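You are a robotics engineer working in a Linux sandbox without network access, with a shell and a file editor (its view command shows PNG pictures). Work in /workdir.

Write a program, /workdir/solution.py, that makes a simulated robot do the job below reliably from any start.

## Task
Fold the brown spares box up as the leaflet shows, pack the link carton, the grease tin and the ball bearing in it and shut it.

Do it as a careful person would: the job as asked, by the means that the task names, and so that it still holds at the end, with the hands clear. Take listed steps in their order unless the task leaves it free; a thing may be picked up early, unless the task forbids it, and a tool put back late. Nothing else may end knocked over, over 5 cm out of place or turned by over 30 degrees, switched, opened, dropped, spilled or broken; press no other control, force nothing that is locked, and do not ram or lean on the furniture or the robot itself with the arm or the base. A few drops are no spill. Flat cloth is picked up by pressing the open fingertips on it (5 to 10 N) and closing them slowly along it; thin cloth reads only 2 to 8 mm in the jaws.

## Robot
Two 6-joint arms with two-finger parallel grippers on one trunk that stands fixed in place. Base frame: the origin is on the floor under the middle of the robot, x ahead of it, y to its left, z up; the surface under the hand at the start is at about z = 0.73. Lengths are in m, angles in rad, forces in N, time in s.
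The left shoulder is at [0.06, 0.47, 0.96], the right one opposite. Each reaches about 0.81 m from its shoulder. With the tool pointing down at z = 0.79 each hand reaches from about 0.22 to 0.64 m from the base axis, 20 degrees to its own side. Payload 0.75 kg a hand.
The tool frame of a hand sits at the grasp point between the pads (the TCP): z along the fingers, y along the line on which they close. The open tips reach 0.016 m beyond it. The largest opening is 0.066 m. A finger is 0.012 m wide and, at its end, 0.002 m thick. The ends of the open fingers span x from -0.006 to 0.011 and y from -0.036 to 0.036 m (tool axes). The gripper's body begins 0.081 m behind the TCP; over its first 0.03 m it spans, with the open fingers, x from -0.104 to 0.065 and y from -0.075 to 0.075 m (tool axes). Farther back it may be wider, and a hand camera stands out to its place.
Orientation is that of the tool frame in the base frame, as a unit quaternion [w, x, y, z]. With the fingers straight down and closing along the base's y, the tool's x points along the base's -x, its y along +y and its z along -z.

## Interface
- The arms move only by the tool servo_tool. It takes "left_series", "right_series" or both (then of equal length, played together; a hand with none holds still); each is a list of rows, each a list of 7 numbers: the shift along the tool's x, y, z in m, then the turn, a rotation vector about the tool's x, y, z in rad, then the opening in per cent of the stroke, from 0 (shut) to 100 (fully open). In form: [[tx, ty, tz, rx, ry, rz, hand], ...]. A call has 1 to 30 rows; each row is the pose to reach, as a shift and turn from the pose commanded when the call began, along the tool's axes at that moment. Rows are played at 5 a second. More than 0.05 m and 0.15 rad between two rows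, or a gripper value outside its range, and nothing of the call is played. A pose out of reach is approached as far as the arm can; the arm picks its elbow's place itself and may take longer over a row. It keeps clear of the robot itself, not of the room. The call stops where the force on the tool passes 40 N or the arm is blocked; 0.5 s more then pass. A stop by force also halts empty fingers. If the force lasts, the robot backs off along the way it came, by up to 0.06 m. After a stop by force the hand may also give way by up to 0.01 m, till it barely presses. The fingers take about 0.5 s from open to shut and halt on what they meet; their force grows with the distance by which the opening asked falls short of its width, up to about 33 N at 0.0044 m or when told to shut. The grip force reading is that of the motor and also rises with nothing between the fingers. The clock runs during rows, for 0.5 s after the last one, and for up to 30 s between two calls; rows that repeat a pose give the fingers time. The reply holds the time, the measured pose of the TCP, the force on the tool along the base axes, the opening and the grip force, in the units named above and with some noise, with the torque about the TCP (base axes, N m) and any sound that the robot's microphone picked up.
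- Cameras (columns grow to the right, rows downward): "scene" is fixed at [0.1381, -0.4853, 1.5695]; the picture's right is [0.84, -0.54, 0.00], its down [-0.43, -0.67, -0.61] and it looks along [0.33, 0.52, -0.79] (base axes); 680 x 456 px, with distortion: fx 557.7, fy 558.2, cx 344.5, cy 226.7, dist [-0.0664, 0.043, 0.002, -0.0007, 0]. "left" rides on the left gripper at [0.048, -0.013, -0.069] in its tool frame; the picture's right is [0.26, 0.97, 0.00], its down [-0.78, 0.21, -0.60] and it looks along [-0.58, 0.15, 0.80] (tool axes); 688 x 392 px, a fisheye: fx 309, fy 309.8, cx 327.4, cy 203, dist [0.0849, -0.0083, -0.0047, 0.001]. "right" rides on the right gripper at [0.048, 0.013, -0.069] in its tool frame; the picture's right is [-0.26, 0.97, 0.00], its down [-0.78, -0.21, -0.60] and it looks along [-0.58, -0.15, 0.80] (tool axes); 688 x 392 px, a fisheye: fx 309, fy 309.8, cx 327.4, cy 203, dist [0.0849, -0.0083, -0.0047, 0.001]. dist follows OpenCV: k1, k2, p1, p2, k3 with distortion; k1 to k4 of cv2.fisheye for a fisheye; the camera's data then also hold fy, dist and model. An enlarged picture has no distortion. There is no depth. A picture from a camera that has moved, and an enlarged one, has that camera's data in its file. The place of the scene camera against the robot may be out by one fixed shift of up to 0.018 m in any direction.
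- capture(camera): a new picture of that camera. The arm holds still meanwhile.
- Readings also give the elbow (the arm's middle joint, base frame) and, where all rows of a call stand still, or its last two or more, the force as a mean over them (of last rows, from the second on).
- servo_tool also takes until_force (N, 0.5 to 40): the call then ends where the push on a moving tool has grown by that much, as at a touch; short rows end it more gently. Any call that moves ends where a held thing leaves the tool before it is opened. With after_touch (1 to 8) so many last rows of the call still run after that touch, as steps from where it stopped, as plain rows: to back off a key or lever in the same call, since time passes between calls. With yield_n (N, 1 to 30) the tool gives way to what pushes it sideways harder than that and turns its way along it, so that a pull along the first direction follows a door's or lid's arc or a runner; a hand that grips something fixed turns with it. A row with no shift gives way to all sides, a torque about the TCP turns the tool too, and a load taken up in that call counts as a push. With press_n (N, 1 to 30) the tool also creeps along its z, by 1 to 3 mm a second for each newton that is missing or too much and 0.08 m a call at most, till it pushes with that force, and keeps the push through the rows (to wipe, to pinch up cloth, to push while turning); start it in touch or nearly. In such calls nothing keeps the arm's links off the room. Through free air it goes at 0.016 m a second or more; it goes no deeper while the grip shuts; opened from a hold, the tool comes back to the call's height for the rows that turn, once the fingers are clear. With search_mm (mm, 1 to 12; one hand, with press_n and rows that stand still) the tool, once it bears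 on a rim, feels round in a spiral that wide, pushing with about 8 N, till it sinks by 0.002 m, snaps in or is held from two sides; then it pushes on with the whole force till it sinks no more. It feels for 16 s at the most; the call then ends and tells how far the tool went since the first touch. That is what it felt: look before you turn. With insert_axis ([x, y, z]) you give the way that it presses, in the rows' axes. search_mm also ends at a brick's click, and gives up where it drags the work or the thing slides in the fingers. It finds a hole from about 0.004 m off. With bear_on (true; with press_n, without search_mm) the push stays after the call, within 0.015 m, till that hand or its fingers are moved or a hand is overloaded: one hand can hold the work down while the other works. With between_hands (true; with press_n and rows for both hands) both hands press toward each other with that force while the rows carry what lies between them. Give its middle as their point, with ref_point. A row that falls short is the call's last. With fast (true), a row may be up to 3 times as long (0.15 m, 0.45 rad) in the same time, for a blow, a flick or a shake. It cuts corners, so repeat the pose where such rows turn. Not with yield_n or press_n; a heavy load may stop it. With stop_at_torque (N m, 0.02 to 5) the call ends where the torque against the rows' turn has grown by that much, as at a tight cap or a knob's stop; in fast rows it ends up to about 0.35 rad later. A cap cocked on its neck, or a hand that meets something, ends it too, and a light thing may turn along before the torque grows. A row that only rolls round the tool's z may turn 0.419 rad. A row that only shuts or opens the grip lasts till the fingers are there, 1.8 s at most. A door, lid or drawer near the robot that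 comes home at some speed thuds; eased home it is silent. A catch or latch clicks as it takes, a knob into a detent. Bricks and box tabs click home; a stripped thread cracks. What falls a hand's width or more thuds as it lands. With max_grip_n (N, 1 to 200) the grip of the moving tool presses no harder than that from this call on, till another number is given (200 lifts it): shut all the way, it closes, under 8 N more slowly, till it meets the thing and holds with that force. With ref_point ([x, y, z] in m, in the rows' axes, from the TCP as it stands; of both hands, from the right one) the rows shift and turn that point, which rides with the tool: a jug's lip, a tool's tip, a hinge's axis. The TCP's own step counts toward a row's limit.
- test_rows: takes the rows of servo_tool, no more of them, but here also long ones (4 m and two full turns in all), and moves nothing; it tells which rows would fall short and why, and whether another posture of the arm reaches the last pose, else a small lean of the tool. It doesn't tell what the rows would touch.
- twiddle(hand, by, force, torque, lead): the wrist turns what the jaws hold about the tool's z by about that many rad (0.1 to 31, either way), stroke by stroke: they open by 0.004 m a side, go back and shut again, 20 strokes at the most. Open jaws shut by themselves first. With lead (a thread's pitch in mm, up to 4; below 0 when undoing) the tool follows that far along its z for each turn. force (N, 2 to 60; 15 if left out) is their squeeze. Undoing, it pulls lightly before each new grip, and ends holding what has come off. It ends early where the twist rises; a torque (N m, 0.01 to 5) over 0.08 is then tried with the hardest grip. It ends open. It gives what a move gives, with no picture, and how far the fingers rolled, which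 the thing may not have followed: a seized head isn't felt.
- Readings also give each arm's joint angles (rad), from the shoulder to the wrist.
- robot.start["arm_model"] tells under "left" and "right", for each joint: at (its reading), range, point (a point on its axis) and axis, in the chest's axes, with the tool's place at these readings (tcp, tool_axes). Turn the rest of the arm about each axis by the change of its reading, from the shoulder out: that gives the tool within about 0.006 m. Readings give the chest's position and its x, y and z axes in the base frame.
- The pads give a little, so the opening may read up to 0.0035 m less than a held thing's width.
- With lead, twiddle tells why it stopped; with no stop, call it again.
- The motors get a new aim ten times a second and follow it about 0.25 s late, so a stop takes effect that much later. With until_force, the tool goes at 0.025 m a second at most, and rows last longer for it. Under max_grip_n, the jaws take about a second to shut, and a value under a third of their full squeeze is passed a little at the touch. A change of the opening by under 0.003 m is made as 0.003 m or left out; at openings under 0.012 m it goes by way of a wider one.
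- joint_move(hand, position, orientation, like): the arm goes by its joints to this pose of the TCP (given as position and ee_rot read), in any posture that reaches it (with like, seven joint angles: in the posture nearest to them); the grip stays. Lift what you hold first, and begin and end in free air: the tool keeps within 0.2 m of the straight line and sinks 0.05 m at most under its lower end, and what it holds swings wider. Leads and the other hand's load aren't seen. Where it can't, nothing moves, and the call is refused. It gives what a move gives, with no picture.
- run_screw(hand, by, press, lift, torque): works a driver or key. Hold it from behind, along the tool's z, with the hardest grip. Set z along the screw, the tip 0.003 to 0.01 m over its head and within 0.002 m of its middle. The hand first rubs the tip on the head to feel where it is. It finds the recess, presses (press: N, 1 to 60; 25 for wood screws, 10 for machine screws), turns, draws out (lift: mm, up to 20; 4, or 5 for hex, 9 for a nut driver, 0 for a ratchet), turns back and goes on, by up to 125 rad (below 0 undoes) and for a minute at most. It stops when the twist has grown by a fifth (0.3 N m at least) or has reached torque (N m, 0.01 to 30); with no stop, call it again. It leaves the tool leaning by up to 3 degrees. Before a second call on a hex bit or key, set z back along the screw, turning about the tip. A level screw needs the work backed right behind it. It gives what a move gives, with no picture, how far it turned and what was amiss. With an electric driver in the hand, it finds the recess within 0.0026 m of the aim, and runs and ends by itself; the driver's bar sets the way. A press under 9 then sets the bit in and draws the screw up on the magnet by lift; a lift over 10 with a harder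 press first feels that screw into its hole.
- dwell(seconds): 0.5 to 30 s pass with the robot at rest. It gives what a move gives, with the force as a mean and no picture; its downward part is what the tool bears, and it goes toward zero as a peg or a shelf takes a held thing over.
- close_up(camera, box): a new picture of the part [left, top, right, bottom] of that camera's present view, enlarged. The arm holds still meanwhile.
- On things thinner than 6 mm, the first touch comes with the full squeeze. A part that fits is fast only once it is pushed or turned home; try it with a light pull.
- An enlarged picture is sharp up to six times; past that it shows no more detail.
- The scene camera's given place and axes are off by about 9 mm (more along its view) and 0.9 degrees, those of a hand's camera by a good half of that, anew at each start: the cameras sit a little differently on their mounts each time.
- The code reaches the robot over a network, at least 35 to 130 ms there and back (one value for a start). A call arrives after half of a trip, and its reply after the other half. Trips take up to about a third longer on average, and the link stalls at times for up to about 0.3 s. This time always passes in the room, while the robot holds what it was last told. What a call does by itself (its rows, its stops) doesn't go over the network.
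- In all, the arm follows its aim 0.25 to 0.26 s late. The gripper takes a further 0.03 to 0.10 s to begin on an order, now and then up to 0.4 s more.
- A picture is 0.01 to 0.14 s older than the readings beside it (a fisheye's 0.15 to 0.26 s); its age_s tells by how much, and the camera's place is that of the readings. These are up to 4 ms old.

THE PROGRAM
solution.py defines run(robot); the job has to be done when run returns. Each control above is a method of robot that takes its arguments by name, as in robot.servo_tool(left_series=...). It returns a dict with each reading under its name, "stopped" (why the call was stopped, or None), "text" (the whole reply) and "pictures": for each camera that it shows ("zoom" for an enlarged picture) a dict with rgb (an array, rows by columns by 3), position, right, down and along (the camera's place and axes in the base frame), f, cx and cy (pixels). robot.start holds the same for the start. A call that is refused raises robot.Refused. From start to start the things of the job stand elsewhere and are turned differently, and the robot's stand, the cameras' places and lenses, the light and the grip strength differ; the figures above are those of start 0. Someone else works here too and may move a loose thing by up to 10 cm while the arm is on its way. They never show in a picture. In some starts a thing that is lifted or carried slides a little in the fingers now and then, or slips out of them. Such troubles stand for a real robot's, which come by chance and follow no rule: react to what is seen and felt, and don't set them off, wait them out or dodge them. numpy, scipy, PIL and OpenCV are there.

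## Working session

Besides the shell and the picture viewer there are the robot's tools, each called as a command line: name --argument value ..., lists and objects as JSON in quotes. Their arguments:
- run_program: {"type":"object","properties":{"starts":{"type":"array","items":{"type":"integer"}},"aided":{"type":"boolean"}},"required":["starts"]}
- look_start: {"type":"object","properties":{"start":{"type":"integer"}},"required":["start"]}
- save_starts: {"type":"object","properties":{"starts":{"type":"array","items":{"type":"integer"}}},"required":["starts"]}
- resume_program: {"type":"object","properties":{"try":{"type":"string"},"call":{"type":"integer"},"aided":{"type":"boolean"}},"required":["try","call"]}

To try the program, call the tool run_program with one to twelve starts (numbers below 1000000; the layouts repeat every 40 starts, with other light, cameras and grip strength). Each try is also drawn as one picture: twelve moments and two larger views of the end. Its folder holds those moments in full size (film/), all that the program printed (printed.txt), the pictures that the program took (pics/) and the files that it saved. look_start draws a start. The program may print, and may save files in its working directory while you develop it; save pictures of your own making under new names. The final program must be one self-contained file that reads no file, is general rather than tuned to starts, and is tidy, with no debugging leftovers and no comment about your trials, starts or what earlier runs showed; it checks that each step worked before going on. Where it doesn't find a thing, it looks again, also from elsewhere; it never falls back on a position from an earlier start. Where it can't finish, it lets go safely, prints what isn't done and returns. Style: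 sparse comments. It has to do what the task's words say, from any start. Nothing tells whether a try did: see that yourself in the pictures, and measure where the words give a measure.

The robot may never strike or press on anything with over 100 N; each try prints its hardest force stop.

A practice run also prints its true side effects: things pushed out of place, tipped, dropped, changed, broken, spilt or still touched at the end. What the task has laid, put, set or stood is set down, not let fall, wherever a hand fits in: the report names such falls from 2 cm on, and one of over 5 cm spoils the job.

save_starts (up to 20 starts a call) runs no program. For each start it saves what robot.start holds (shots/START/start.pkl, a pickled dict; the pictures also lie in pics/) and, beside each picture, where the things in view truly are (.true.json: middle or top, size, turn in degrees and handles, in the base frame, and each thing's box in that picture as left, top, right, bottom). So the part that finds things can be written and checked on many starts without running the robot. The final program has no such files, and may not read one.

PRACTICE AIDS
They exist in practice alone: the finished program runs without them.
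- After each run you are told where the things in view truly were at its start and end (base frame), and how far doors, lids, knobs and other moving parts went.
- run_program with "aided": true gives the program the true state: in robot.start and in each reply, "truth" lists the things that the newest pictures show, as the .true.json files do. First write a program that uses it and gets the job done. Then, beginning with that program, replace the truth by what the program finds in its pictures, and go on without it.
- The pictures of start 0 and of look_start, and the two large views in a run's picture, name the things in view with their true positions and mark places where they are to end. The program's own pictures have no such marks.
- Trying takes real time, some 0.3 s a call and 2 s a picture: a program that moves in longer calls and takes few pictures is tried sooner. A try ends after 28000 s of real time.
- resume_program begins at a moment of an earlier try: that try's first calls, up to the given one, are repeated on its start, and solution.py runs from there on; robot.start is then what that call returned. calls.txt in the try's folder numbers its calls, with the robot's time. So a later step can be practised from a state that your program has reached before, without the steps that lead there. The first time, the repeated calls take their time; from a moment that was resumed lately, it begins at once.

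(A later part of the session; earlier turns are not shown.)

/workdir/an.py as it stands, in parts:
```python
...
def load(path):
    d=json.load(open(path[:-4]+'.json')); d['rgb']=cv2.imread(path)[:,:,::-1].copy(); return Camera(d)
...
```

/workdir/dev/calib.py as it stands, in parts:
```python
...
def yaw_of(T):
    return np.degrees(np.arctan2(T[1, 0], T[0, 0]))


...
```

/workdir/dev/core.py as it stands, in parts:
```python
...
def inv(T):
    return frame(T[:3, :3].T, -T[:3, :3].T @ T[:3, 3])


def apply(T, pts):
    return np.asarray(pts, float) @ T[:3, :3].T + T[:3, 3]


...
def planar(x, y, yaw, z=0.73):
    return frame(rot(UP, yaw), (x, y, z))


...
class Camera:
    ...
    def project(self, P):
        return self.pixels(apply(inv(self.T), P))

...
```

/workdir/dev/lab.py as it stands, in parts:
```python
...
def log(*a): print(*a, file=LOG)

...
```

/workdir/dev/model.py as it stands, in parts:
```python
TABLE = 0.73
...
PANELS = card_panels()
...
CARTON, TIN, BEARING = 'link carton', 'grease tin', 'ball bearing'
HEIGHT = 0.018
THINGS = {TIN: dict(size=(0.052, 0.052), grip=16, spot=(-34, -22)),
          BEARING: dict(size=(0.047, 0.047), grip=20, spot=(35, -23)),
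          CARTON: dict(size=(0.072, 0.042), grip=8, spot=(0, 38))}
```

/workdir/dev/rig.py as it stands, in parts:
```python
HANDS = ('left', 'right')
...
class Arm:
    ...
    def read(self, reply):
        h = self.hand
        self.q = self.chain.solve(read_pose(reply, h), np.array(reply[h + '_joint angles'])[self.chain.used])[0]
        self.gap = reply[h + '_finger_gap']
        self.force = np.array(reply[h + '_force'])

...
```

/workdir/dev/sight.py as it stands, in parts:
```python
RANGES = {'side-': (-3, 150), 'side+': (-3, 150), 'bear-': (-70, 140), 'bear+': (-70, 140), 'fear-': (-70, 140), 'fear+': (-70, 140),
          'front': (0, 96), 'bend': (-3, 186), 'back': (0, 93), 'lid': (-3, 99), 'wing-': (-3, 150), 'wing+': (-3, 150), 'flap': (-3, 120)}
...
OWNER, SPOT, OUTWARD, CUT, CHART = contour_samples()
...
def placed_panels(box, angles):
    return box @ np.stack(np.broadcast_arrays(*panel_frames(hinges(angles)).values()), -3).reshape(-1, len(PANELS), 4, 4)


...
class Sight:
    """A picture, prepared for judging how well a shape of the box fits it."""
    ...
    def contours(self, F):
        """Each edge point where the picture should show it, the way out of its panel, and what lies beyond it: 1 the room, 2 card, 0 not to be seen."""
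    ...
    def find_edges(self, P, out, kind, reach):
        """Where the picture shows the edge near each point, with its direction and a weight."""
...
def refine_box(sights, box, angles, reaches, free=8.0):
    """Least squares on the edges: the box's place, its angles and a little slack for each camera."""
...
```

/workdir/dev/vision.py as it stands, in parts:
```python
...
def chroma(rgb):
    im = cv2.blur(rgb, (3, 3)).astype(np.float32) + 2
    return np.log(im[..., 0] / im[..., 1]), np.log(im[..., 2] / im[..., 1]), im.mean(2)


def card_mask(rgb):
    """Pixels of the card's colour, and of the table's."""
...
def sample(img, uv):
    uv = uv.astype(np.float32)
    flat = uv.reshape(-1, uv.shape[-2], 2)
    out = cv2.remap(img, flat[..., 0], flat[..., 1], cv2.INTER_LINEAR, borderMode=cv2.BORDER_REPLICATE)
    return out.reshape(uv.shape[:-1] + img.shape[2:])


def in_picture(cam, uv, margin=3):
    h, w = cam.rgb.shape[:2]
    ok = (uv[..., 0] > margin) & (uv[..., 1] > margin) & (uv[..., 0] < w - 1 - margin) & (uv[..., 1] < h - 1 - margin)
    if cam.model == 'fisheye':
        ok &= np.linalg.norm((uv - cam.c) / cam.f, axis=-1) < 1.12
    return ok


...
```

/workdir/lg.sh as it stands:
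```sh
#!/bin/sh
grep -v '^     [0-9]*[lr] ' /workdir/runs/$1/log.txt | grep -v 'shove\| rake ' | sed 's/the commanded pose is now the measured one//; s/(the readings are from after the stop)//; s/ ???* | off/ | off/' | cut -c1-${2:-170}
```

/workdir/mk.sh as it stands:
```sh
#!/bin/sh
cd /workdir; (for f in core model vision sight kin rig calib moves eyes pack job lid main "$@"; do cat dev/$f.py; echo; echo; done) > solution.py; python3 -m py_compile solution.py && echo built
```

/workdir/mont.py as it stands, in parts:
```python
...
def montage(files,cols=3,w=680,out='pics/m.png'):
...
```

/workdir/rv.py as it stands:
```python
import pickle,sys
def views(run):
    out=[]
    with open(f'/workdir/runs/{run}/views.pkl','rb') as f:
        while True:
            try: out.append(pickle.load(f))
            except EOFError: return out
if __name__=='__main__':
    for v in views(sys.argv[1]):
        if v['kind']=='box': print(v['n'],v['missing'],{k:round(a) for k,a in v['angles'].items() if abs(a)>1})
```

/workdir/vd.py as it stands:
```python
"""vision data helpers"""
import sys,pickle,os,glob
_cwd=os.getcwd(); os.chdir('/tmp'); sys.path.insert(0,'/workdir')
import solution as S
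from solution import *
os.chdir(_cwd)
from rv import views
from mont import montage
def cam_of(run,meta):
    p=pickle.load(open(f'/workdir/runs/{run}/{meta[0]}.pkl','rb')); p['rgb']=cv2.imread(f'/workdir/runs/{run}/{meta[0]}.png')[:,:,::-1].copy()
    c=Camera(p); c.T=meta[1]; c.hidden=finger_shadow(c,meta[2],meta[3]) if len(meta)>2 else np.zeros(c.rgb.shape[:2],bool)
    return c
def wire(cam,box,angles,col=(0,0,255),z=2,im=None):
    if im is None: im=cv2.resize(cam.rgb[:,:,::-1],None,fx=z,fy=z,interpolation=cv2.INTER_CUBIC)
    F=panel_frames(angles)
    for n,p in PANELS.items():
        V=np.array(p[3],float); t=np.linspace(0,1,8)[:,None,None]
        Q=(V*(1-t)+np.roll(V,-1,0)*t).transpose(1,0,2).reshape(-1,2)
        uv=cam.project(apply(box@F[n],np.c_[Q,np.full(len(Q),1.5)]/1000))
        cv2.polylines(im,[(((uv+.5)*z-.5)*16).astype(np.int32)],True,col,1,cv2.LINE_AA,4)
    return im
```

View /workdir/pics/m.png

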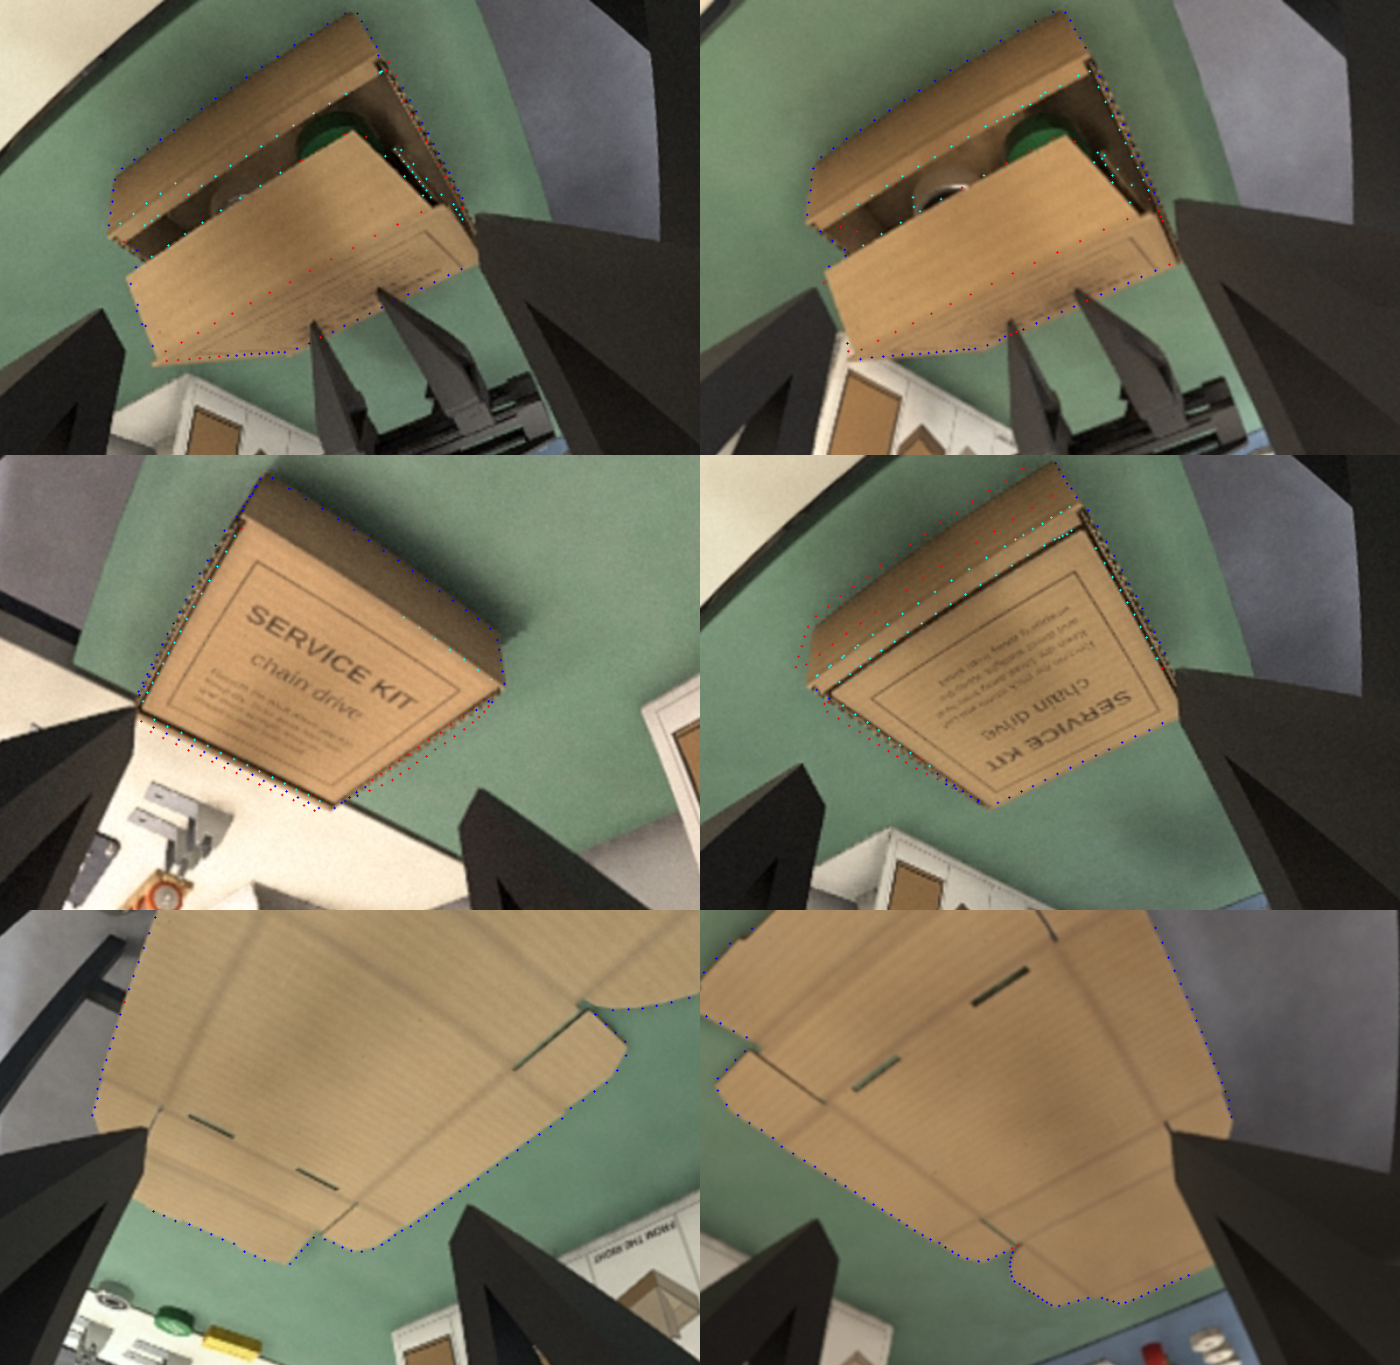

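```bash
cd /workdir; ./lg.sh 072_start2 150 | sed -n '4,14p'; python3 rv.py 072_start2 | sed -n '2,7p'; python3 rv.py 069_start2 | cut -c1-150; cat > vb.py <<'E'
from vd import *
import collections
res=collections.defaultdict(list); N=list(PANELS)
for run in ('072_start25','072_start38','072_start33','072_start2','069_start12'):
    for v in views(run):
        if v['kind']!='box' or len(v['cams'])<3 or v['angles'].get('back',0)>5: continue
        A={n:(v['angles'].get('top',0)+v['angles'].get('inner',0) if n=='bend' else v['angles'].get(n,0)) for n in RANGES}
        if A['bend']>40 or (run,v['n'])==('072_start2',212): continue
        ss=[Sight(cam_of(run,v['cams'][h])) for h in HANDS]
        B,_=refine_box(ss,v['box'],A,(3,2),0.01)
        F=placed_panels(B,A)
        for h,s in zip(HANDS,ss):
            P,out,kind=(x[0] for x in s.contours(F)); seen,n,w=s.find_edges(P,out,kind,3); r=((seen-s.cam.project(P))*n).sum(1)
            for j in range(len(N)):
                for kd in (1,2):
                    k=(OWNER==j)&(kind==kd)&(w>0.3)
                    if k.sum()>2: res[N[j],h[0],kd,'up' if abs(A.get(N[j],A['bend']*(N[j]=='inner')))>8 else 'flat'].append(np.median(r[k]))
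for k in sorted(res):
    if len(res[k])>8: print(*k,len(res[k]),f'{np.mean(res[k]):.2f} {np.std(res[k]):.2f}',end=' | ')
E
python3 vb.py
```

```text
[81 118s] slide the box to its place #0
[96 144s]   look (0.442 0.188 3) |  ? | off 10 1 2.0
[96 144s] slide the box to its place #1
[119 188s]   look (0.434 0.186 1) |  ? | off 6 -2 1.8
[119 188s] raise the inner #0
[136 227s]   look (0.433 0.197 1) | inner=17  | off -1 11 0.2
[136 227s] raise the side- #0
[154 264s]   look (0.448 0.198 3) | side-=23  | off 16 1 1.4
[154 264s] raise the side+ #0
[154 264s] slide the box to its place #0
[177 308s]   look (0.436 0.187 2) |  ? | off 8 -0 2.4
119 ['side+'] {}
136 [] {'inner': 17}
154 [] {'side-': 23, 'inner': 17}
177 ['side+'] {'side-': 23, 'inner': 17}
196 [] {'side-': 23, 'side+': 24, 'inner': 17}
212 ['fear-'] {'side-': 23, 'side+': 24, 'inner': 17}
97 ['fear+'] {}
122 ['side+'] {}
140 [] {'inner': 16}
154 ['fear+'] {'inner': 16}
171 [] {'side-': 12, 'inner': 16}
189 [] {'side-': 12, 'inner': 16}
206 [] {'side-': 26, 'inner': 16}
220 ['fear+'] {'side-': 26, 'inner': 16}
237 [] {'side+': 10, 'side-': 26, 'inner': 16}
257 [] {'side+': 23, 'side-': 26, 'inner': 16}
271 [] {'side+': 23, 'side-': 26, 'inner': 16}
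295 ['side+'] {'side+': 23, 'side-': 26, 'inner': 16}
315 [] {'bear-': -33, 'side+': 23, 'side-': 91, 'fear-': -33, 'inner': 16}
335 [] {'bear-': -33, 'bear+': -38, 'side+': 92, 'side-': 91, 'fear-': -33, 'inner': 16, 'fear+': -38}
358 [] {'bear-': 70, 'bear+': 71, 'side+': 86, 'side-': 82, 'fear-': -33, 'inner': 16, 'fear+': -38}
372 [] {'bear-': 70, 'bear+': 71, 'side+': 86, 'side-': 82, 'fear-': -33, 'inner': 16, 'fear+': -38}
395 ['wing+'] {'bear-': 70, 'bear+': 71, 'side+': 83, 'side-': 74, 'fear-': 74, 'inner': 16, 'fear+': 70}
414 [] {'bear-': 70, 'bear+': 71, 'side+': 92, 'side-': 92, 'fear-': 74, 'inner': 16, 'fear+': 70}
434 [] {'bear-': 70, 'bear+': 71, 'side+': 92, 'side-': 92, 'fear-': 74, 'top': 47, 'inner': 21, 'fear+': 70}
455 ['wing+'] {'bear-': 70, 'bear+': 71, 'side+': 79, 'side-': 81, 'front': 34, 'fear-': 74, 'top': 35, 'inner': 15, 'fear+': 70}
509 ['wing+'] {'bear-': 70, 'bear+': 71, 'side+': 90, 'side-': 90, 'front': 48, 'fear-': 87, 'top': 47, 'inner': 67, 'fear+': 87}
back l 1 flat 23 -0.46 1.07 | bear+ l 1 flat 43 -0.07 1.11 | bear+ l 1 up 23 -0.92 0.96 | bear+ l 2 up 16 1.38 0.52 | bear+ r 1 flat 43 0.16 0.38 | bear+ r 2 up 13 0.58 0.47 | bear- l 1 up 22 0.53 0.58 | bear- l 2 up 24 -0.02 0.84 | bear- r 1 flat 18 0.28 0.61 | bear- r 2 up 20 -0.21 0.68 | fear+ l 1 flat 43 0.24 0.79 | fear+ l 1 up 23 -0.22 0.64 | fear+ r 1 flat 43 0.53 0.59 | fear+ r 1 up 23 -0.11 0.95 | fear- l 1 flat 28 0.63 0.58 | fear- l 1 up 12 0.25 0.90 | fear- l 2 up 18 0.13 0.69 | fear- r 1 up 15 0.22 0.95 | fear- r 2 up 9 1.06 1.36 | flap r 1 flat 66 -0.23 0.55 | front l 1 flat 17 0.71 0.89 | front r 1 flat 23 1.33 0.73 | inner l 1 flat 10 0.30 0.45 | inner l 1 up 56 0.56 0.44 | inner r 1 flat 10 0.52 0.44 | inner r 1 up 56 0.96 0.78 | side+ l 1 flat 29 -0.18 1.06 | side+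 l 1 up 37 -0.48 1.04 | side+ r 1 flat 29 0.16 0.40 | side+ r 1 up 37 -0.03 0.73 | side- l 1 flat 18 0.48 0.77 | side- l 1 up 48 0.54 0.71 | side- l 2 up 19 0.68 1.11 | side- r 1 flat 18 -0.03 0.42 | side- r 1 up 48 -0.31 0.50 | side- r 2 up 15 0.38 1.21 | wing+ l 1 flat 66 0.30 1.19 | wing+ r 1 flat 66 -0.00 0.37 | 
```

```bash
cd /workdir; python3 - <<'E'
from vd import *
ims=[]
for run in ('072_start25','072_start2','072_start7'):
    V=views(run); a=[v for v in V if v['kind']=='things']; b=[v for v in V if v['kind']=='thing']
    print(run,len(a),len(b))
    for v in (a[0],a[-1],b[0],b[-1]): ims.append(cam_of(run,v['cam']).rgb[:,:,::-1].copy())
montage(ims,2,688)
E
```

```text
072_start25 8 6
072_start2 8 6
072_start7 4 3
```

View /workdir/pics/m.png

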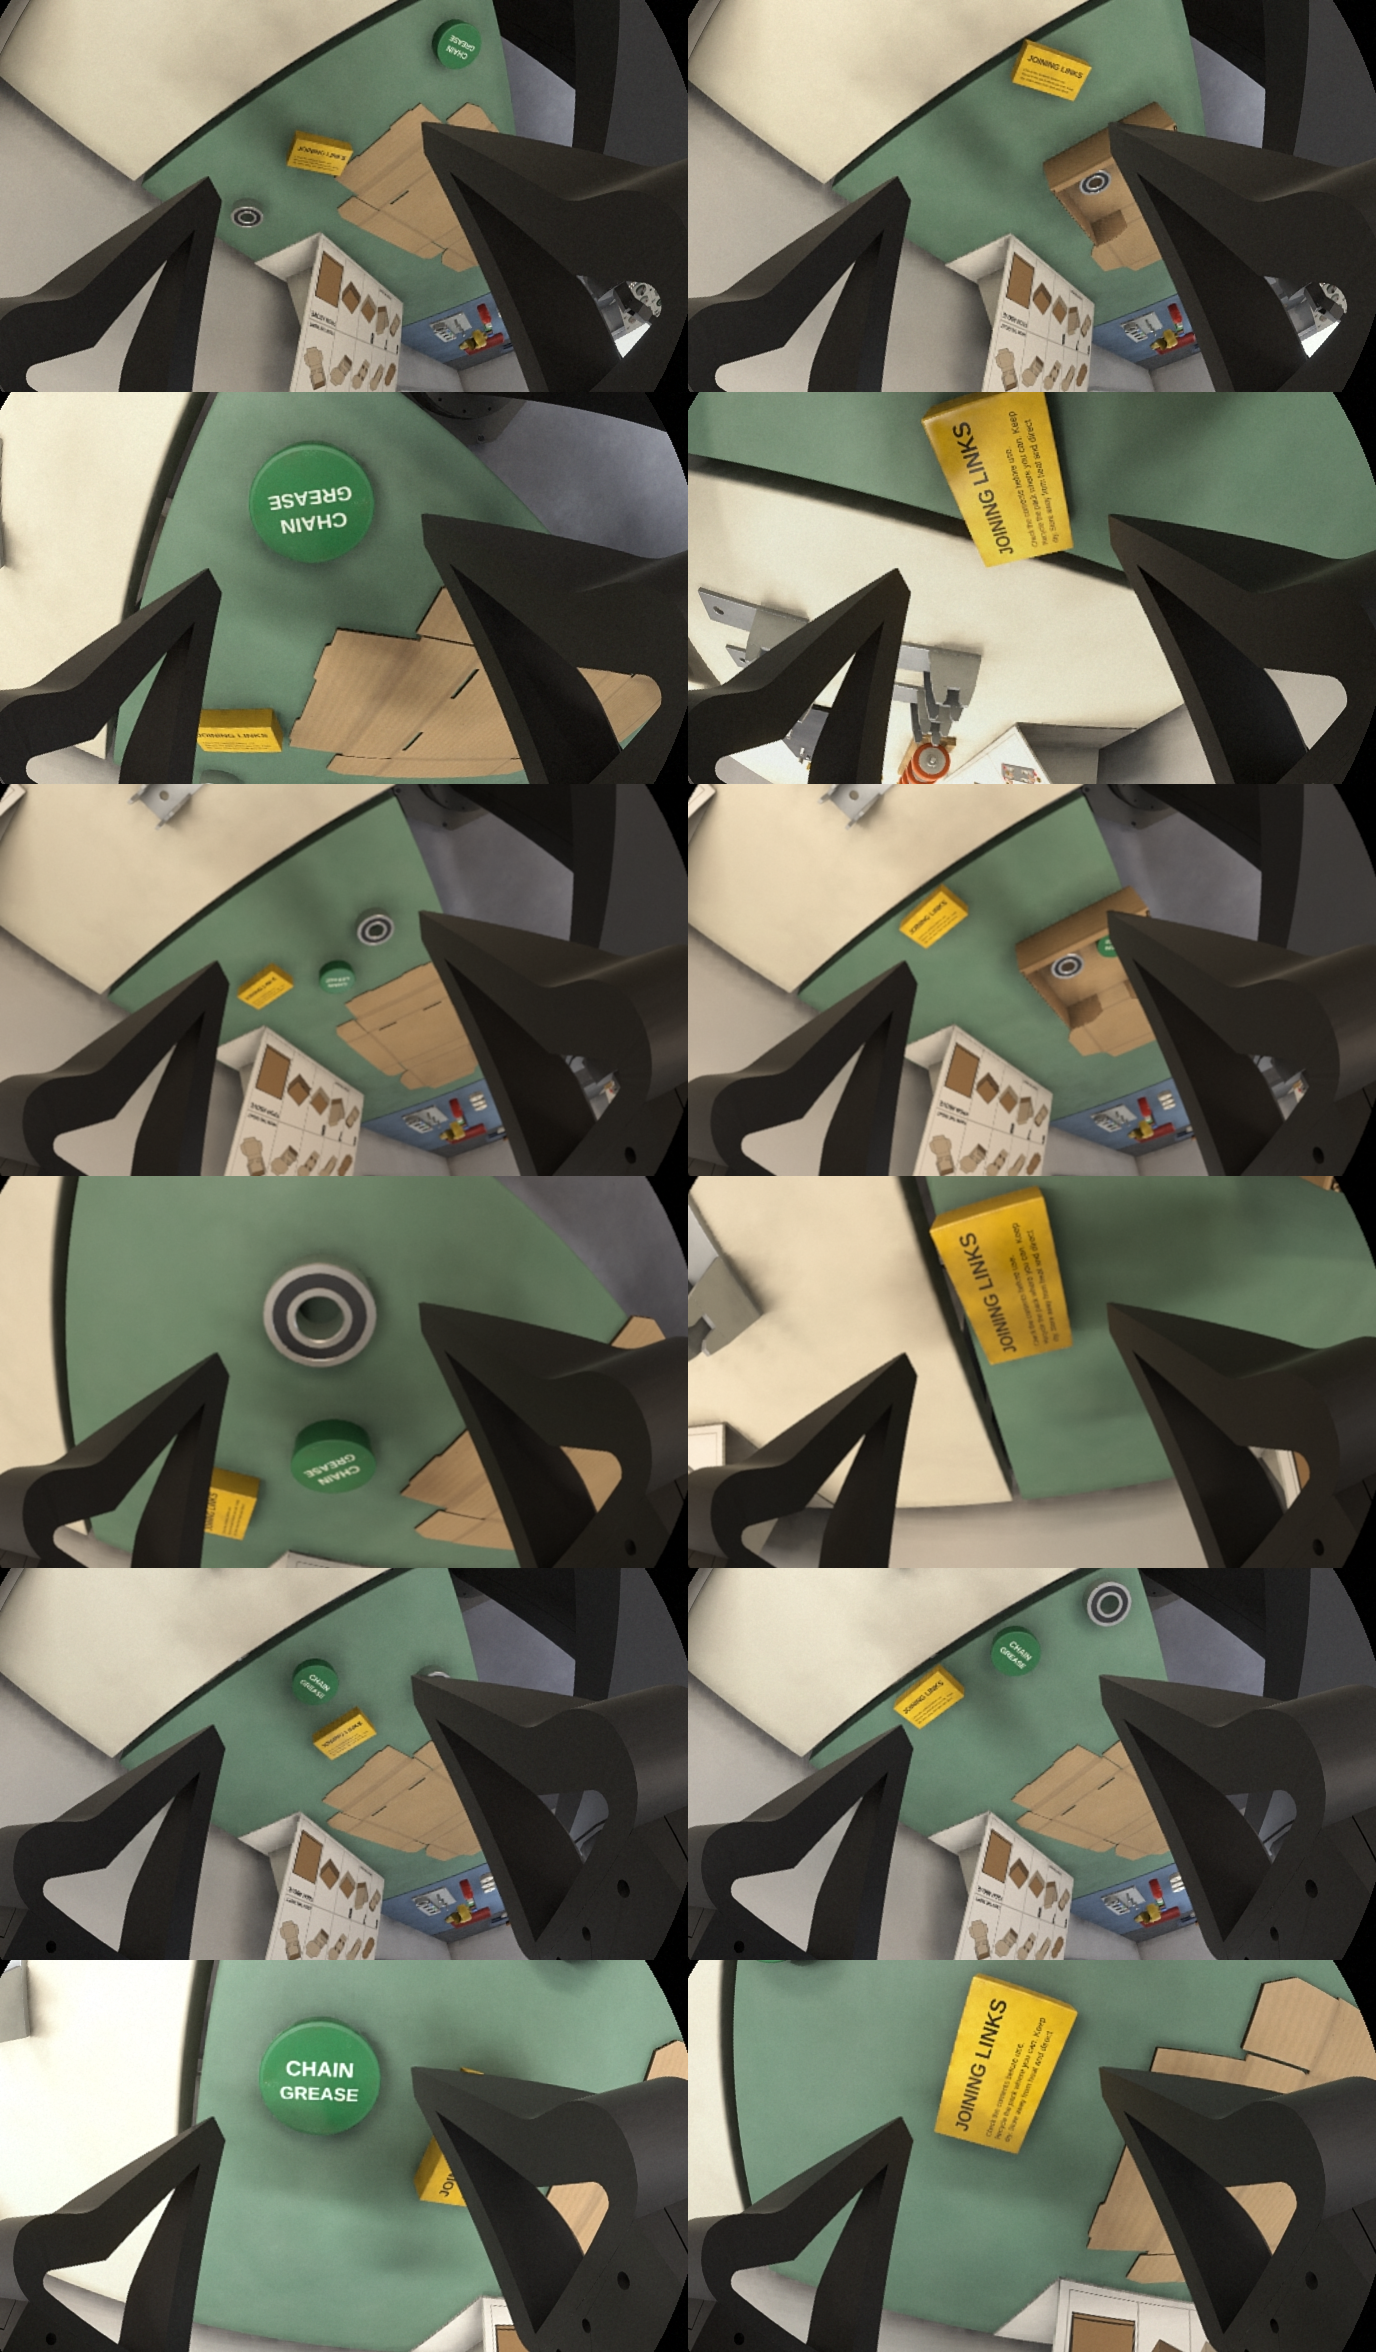

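```bash
cd /workdir; cat > dev/things.py <<'E'
def top_view(cam, image, x, y, height):
    """An image as it would lie on a level plane, at the points of a grid, and where the camera sees that plane."""
    uv = cam.project(np.stack([*np.meshgrid(x, y, indexing='ij'), np.full((len(x), len(y)), TABLE + height)], -1))
    return sample(image.astype(np.float32), uv), in_picture(cam, uv) & (sample(cam.hidden.astype(np.float32), uv) < 0.5)


def find_bearing(cam, x, y, floor):
    a, b, v = chroma(cam.rgb)
    grey = np.clip(1.5 - np.hypot(a - 0.03, b) / 0.2, 0, 1)
    light, shown = top_view(cam, np.log(cam.rgb.mean(2) + 20), x, y, floor + HEIGHT)
    r = np.hypot(*np.mgrid[-23:24, -23:24])
    ring = ((r > 10) & (r < 23.2)).astype(np.float32)
    steel = cv2.GaussianBlur(((r < 13) | (r > 20.3)).astype(np.float32), (0, 0), 1)
    steel = (steel - np.average(steel, weights=ring)) * ring

    def mean(image, weights=ring):
        return cv2.filter2D(image.astype(np.float32), -1, (weights / ring.sum()).astype(np.float32))

    spread = np.sqrt(np.maximum(mean(light**2) - mean(light) ** 2, 0) + 0.003)
    score = mean(light, steel) / spread / np.sqrt(np.average(steel**2, weights=ring))
    score *= (mean(shown) > 0.85) * (mean(top_view(cam, grey, x, y, floor + HEIGHT)[0]) > 0.4)
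    i, j = np.unravel_index(score.argmax(), score.shape)
    return planar(x[i], y[j], 0) if score[i, j] > 0.55 else None


def find_thing(cam, name, near, right, floor=0.0):
    """Where a thing lies on the table, if the picture shows all of it."""
    x, y = np.arange(near - 0.03, near + 0.5, 0.001), np.arange(right - 0.03, 0.3, 0.001)
    if name == BEARING:
        return find_bearing(cam, x, y, floor)
    a, b, v = chroma(cam.rgb)
    table = card_mask(cam.rgb)[1] & ~cam.hidden
    a0, b0, v0 = (np.median(c[table]) for c in (a, b, v)) if table.any() else (-0.2, -0.2, 100)
    colour = (v > 0.2 * v0) & ((b < b0 - 0.65) & (a > a0 + 0.15) if name == CARTON else a < a0 - 0.33)
    views = [top_view(cam, colour, x, y, floor + height) for height in (0.001, HEIGHT)]
    foot = np.minimum(*(cv2.morphologyEx(((c > 0.5) & shown).astype(np.uint8), cv2.MORPH_CLOSE, np.ones((7, 7))) for c, shown in views))
    best, size = (6, None), np.array(THINGS[name]['size']) * 1000
    for outline in cv2.findContours(foot.T.copy(), cv2.RETR_EXTERNAL, cv2.CHAIN_APPROX_SIMPLE)[0]:
        (i, j), (length, width), yaw = cv2.minAreaRect(outline)
        miss = np.abs(np.sort([length, width])[::-1] + 1 - size).max()
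        fill = cv2.contourArea(cv2.convexHull(outline)) / max(length * width, 1)
        if miss < best[0] and abs(fill - (0.97 if name == CARTON else 0.79)) < 0.12:
            best = (miss, planar(x[0] + i / 1000, y[0] + j / 1000, yaw + 90 * (length < width)))
    return best[1]
E
sed -i 's/vision sight kin/vision sight things kin/' mk.sh; ./mk.sh lab x
cat > tt.py <<'E'
from vd import *
import collections,time
runs=[os.path.basename(r) for a in sys.argv[1].split(',') for r in sorted(glob.glob(f'runs/{a}*')) if os.path.exists(r+'/views.pkl')]
E=collections.defaultdict(list); t0=time.time()
for run in runs:
    cks=sorted(glob.glob(f'runs/{run}/ck_*.pkl'))
    if not cks: continue
    edges=pickle.load(open(cks[0],'rb'))['edges']
    for v in views(run):
        if v['kind']=='box': continue
        c=cam_of(run,v['cam'])
        for n in ([v['name']] if v['kind']=='thing' else v['things']):
            T=v['things'][n]; inbox=np.abs(apply(inv(v['box']),T[:3,3])[:2]).max()<0.08
            uv=c.project(T[:3,3]+np.array([[i,j,0.018] for i in (-.025,.025) for j in (-.025,.025)])); vis=(in_picture(c,uv)&(sample(c.hidden.astype(np.float32),uv[None])[0]<.5)).all()
            F=find_thing(c,n,*edges,0.003*inbox)
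            if F is None:
                if vis: print('missed',run,v['n'],v['kind'],n,T[:2,3].round(2),'inbox'*int(inbox))
                continue
            d=np.r_[(F-T)[:2,3]*1000,((yaw_of(F)-yaw_of(T)+90)%180-90)*(n==CARTON)]
            if np.abs(d).max()>6: print('off',run,v['n'],v['kind'],n,d.round(1),T[:2,3].round(2))
            else: E[v['kind'],n].append(d)
for k in sorted(E): print(k,len(E[k]),np.mean(E[k],0).round(1),np.std(E[k],0).round(1))
print(time.time()-t0)
E
python3 tt.py 065,067,069,072
```

```text
builtTraceback (most recent call last):
  File "/workdir/tt.py", line 8, in <module>
    edges=pickle.load(open(cks[0],'rb'))['edges']
          ~~~~~~~~~~~~~~~~~~~~~~~~~~~~~~^^^^^^^^^
KeyError: 'edges'
```

```bash
cd /workdir; python3 tt.py 067,069,072
```

```text
missed 067_start12 46 things grease tin [ 0.32 -0.22] 
missed 067_start12 56 things grease tin [ 0.32 -0.22] 
missed 067_start12 66 things grease tin [ 0.32 -0.22] 
missed 067_start2 46 things grease tin [ 0.52 -0.08] 
missed 067_start2 48 thing grease tin [ 0.52 -0.08] 
missed 067_start2 58 things grease tin [ 0.48 -0.23] 
missed 067_start2 68 things grease tin [ 0.48 -0.23] 
missed 067_start2 80 things grease tin [ 0.48 -0.23] 
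missed 067_start25 58 things grease tin [ 0.31 -0.2 ] 
missed 069_start12 46 things grease tin [ 0.32 -0.22] 
missed 069_start12 56 things grease tin [ 0.32 -0.22] 
missed 069_start12 66 things grease tin [ 0.32 -0.22] 
missed 069_start2 46 things grease tin [ 0.52 -0.08] 
missed 069_start2 48 thing grease tin [ 0.52 -0.08] 
missed 069_start2 58 things grease tin [ 0.48 -0.23] 
missed 069_start2 70 things grease tin [ 0.48 -0.23] 
missed 069_start2 81 things grease tin [ 0.48 -0.23] 
missed 069_start38 46 things grease tin [ 0.54 -0.17] 
missed 069_start38 48 thing grease tin [ 0.54 -0.17] 
missed 069_start38 58 things grease tin [ 0.42 -0.24] 
missed 069_start38 69 things grease tin [ 0.42 -0.24] 
missed 069_start38 81 things grease tin [ 0.42 -0.24] 
missed 072_start2 46 things grease tin [ 0.53 -0.08] 
missed 072_start2 56 things grease tin [ 0.53 -0.08] 
missed 072_start2 58 thing grease tin [ 0.53 -0.08] 
missed 072_start2 68 things grease tin [ 0.48 -0.23] 
missed 072_start2 80 things grease tin [ 0.48 -0.23] 
missed 072_start2 543 things grease tin [ 0.48 -0.23] 
missed 072_start2 568 things grease tin [ 0.48 -0.23] 
missed 072_start2 570 thing grease tin [ 0.48 -0.23] 
missed 072_start25 48 thing grease tin [ 0.31 -0.2 ] 
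missed 072_start25 504 thing grease tin [ 0.3  -0.23] 
missed 072_start25 528 thing link carton [ 0.41 -0.23] 
missed 072_start38 46 things grease tin [ 0.54 -0.17] 
missed 072_start38 48 thing grease tin [ 0.54 -0.17] 
missed 072_start38 58 things grease tin [ 0.42 -0.24] 
missed 072_start38 69 things grease tin [ 0.42 -0.24] 
missed 072_start38 79 things grease tin [ 0.42 -0.24] 
missed 072_start38 468 things grease tin [ 0.42 -0.24] 
missed 072_start38 511 things grease tin [ 0.42 -0.24] 
missed 072_start38 513 thing grease tin [ 0.42 -0.24] 
missed 072_start7 46 things grease tin [ 0.48 -0.21] 
missed 072_start7 46 things link carton [ 0.49 -0.12] 
missed 072_start7 48 thing grease tin [ 0.48 -0.21] 
missed 072_start7 56 things grease tin [ 0.45 -0.23] 
missed 072_start7 56 things link carton [ 0.49 -0.12] 
missed 072_start7 67 things grease tin [ 0.45 -0.23] 
missed 072_start7 67 things link carton [ 0.49 -0.12] 
missed 072_start7 78 things grease tin [ 0.45 -0.23] 
('thing', 'ball bearing') 16 [-0.7  1.5  0. ] [1.2 1.3 0. ]
('thing', 'grease tin') 2 [0.9 1.6 0. ] [0.1 0.1 0. ]
('thing', 'link carton') 15 [-1.   0.8  0.5] [1.8 1.5 0.4]
('things', 'ball bearing') 47 [0.2 1.3 0. ] [1.1 2.5 0. ]
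('things', 'grease tin') 3 [1.1 1.4 0. ] [0.5 0.6 0. ]
('things', 'link carton') 54 [-0.6  0.7  0.4] [1.3 1.6 0.7]
23.593992233276367
```

```bash
cd /workdir; python3 - <<'E'
from vd import *
ims=[]
for run,n in (('072_start2',46),('072_start2',58),('072_start38',46),('072_start7',46),('072_start7',48),('072_start25',48)):
    v=[v for v in views(run) if v['n']==n][0]; c=cam_of(run,v['cam']); a,b,l=chroma(c.rgb); table=card_mask(c.rgb)[1]&~c.hidden
    out=[run,[round(float(np.median(x[table])),2) for x in (a,b,l)]]
    for name in (TIN,CARTON):
        uv=c.project(v['things'][name][:3,3]+np.array([[i,j,0.018] for i in np.linspace(-.018,.018,9) for j in np.linspace(-.018,.018,9)]))
        out.append([np.percentile(sample(x,uv[None])[0],[25,50,75]).round(2).tolist() for x in ((a,) if name==TIN else (a,b))])
    print(*out)
    ims.append(np.clip((np.median(a[table])-a)*300+60,0,255).astype(np.uint8)[:,:,None].repeat(3,2)[:260,150:560])
montage(ims,3,440)
E
```

```text
072_start2 [-0.17, -0.24, 102.67] [[-0.35, -0.3, -0.2]] [[0.24, 0.25, 0.26], [-1.37, -1.31, -1.25]]
072_start2 [-0.17, -0.24, 96.0] [[-0.51, -0.47, -0.25]] [[0.03, 0.07, 0.13], [-0.32, -0.21, -0.15]]
072_start38 [-0.16, -0.24, 117.33] [[-0.44, -0.38, -0.25]] [[0.06, 0.21, 0.23], [-1.22, -0.86, -0.06]]
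072_start7 [-0.21, -0.17, 110.0] [[-0.59, -0.55, -0.37]] [[0.18, 0.19, 0.2], [-0.84, -0.73, -0.67]]
072_start7 [-0.2, -0.17, 136.33] [[-0.7, -0.54, -0.42]] [[-0.02, 0.0, 0.03], [-0.12, -0.1, -0.06]]
072_start25 [-0.19, -0.21, 104.67] [[-0.71, -0.64, -0.36]] [[0.19, 0.2, 0.21], [-1.12, -1.08, -1.03]]
```

View /workdir/pics/m.png

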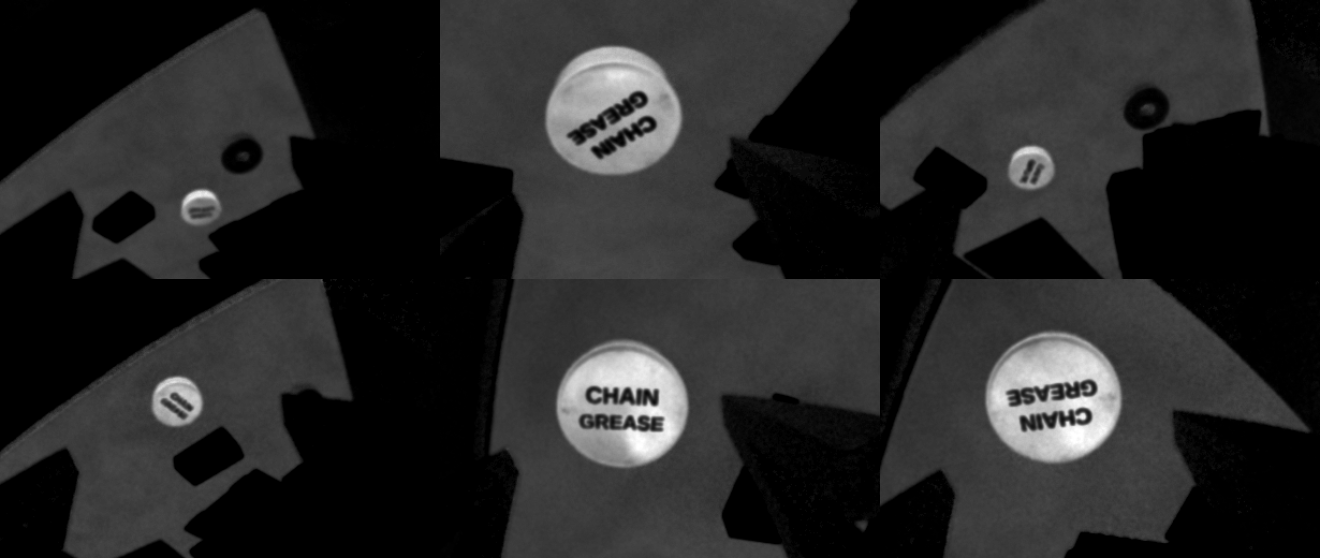

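```bash
cd /workdir; python3 - <<'E'
s=open('dev/things.py').read()
old=s[s.index("    colour = (v > 0.2"):]
new='''    colour = (v > 0.2 * v0) * ((b0 - b) * (a > a0 + 0.15) / 3.5 if name == CARTON else a0 - a)
    views = [np.multiply(*top_view(cam, colour, x, y, floor + height)).T for height in (0.001, HEIGHT)]
    best, size = (6, None), np.array(THINGS[name]['size']) * 1000
    for level in (0.08, 0.12, 0.18):
        for outline in outlines(filled(views[0] > level) & filled(views[1] > level)):
            (i, j), (length, width), yaw = cv2.minAreaRect(outline)
            miss = np.abs(np.sort([length, width])[::-1] + 1 - size).max()
            fill = cv2.contourArea(outline) / max(length * width, 1)
            if miss < best[0] and abs(fill - (0.95 if name == CARTON else 0.78)) < 0.11:
                best = (miss, planar(x[0] + i / 1000, y[0] + j / 1000, yaw + 90 * (length < width)))
    return best[1]
'''
s=s.replace(old,new).replace('''def find_bearing''','''def outlines(mask):
    return cv2.findContours(np.ascontiguousarray(mask, np.uint8), cv2.RETR_EXTERNAL, cv2.CHAIN_APPROX_SIMPLE)[0]


def filled(mask):
    mask = cv2.morphologyEx(np.ascontiguousarray(mask, np.uint8), cv2.MORPH_CLOSE, np.ones((3, 3)))
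    return cv2.drawContours(mask, outlines(mask), -1, 1, cv2.FILLED)


def find_bearing''')
open('dev/things.py','w').write(s)
E
./mk.sh lab x; python3 tt.py 067,069,072
```

```text
built
('thing', 'ball bearing') 16 [-0.7  1.5  0. ] [1.2 1.3 0. ]
('thing', 'grease tin') 12 [-0.3  0.7  0. ] [1.1 0.7 0. ]
('thing', 'link carton') 16 [-0.7  0.9  0.2] [1.8 1.4 0.7]
('things', 'ball bearing') 47 [0.2 1.3 0. ] [1.1 2.5 0. ]
('things', 'grease tin') 42 [-0.6  1.1  0. ] [1.  1.5 0. ]
('things', 'link carton') 54 [-0.6  1.1  0.1] [1.2 1.6 0.4]
24.7041118144989
```

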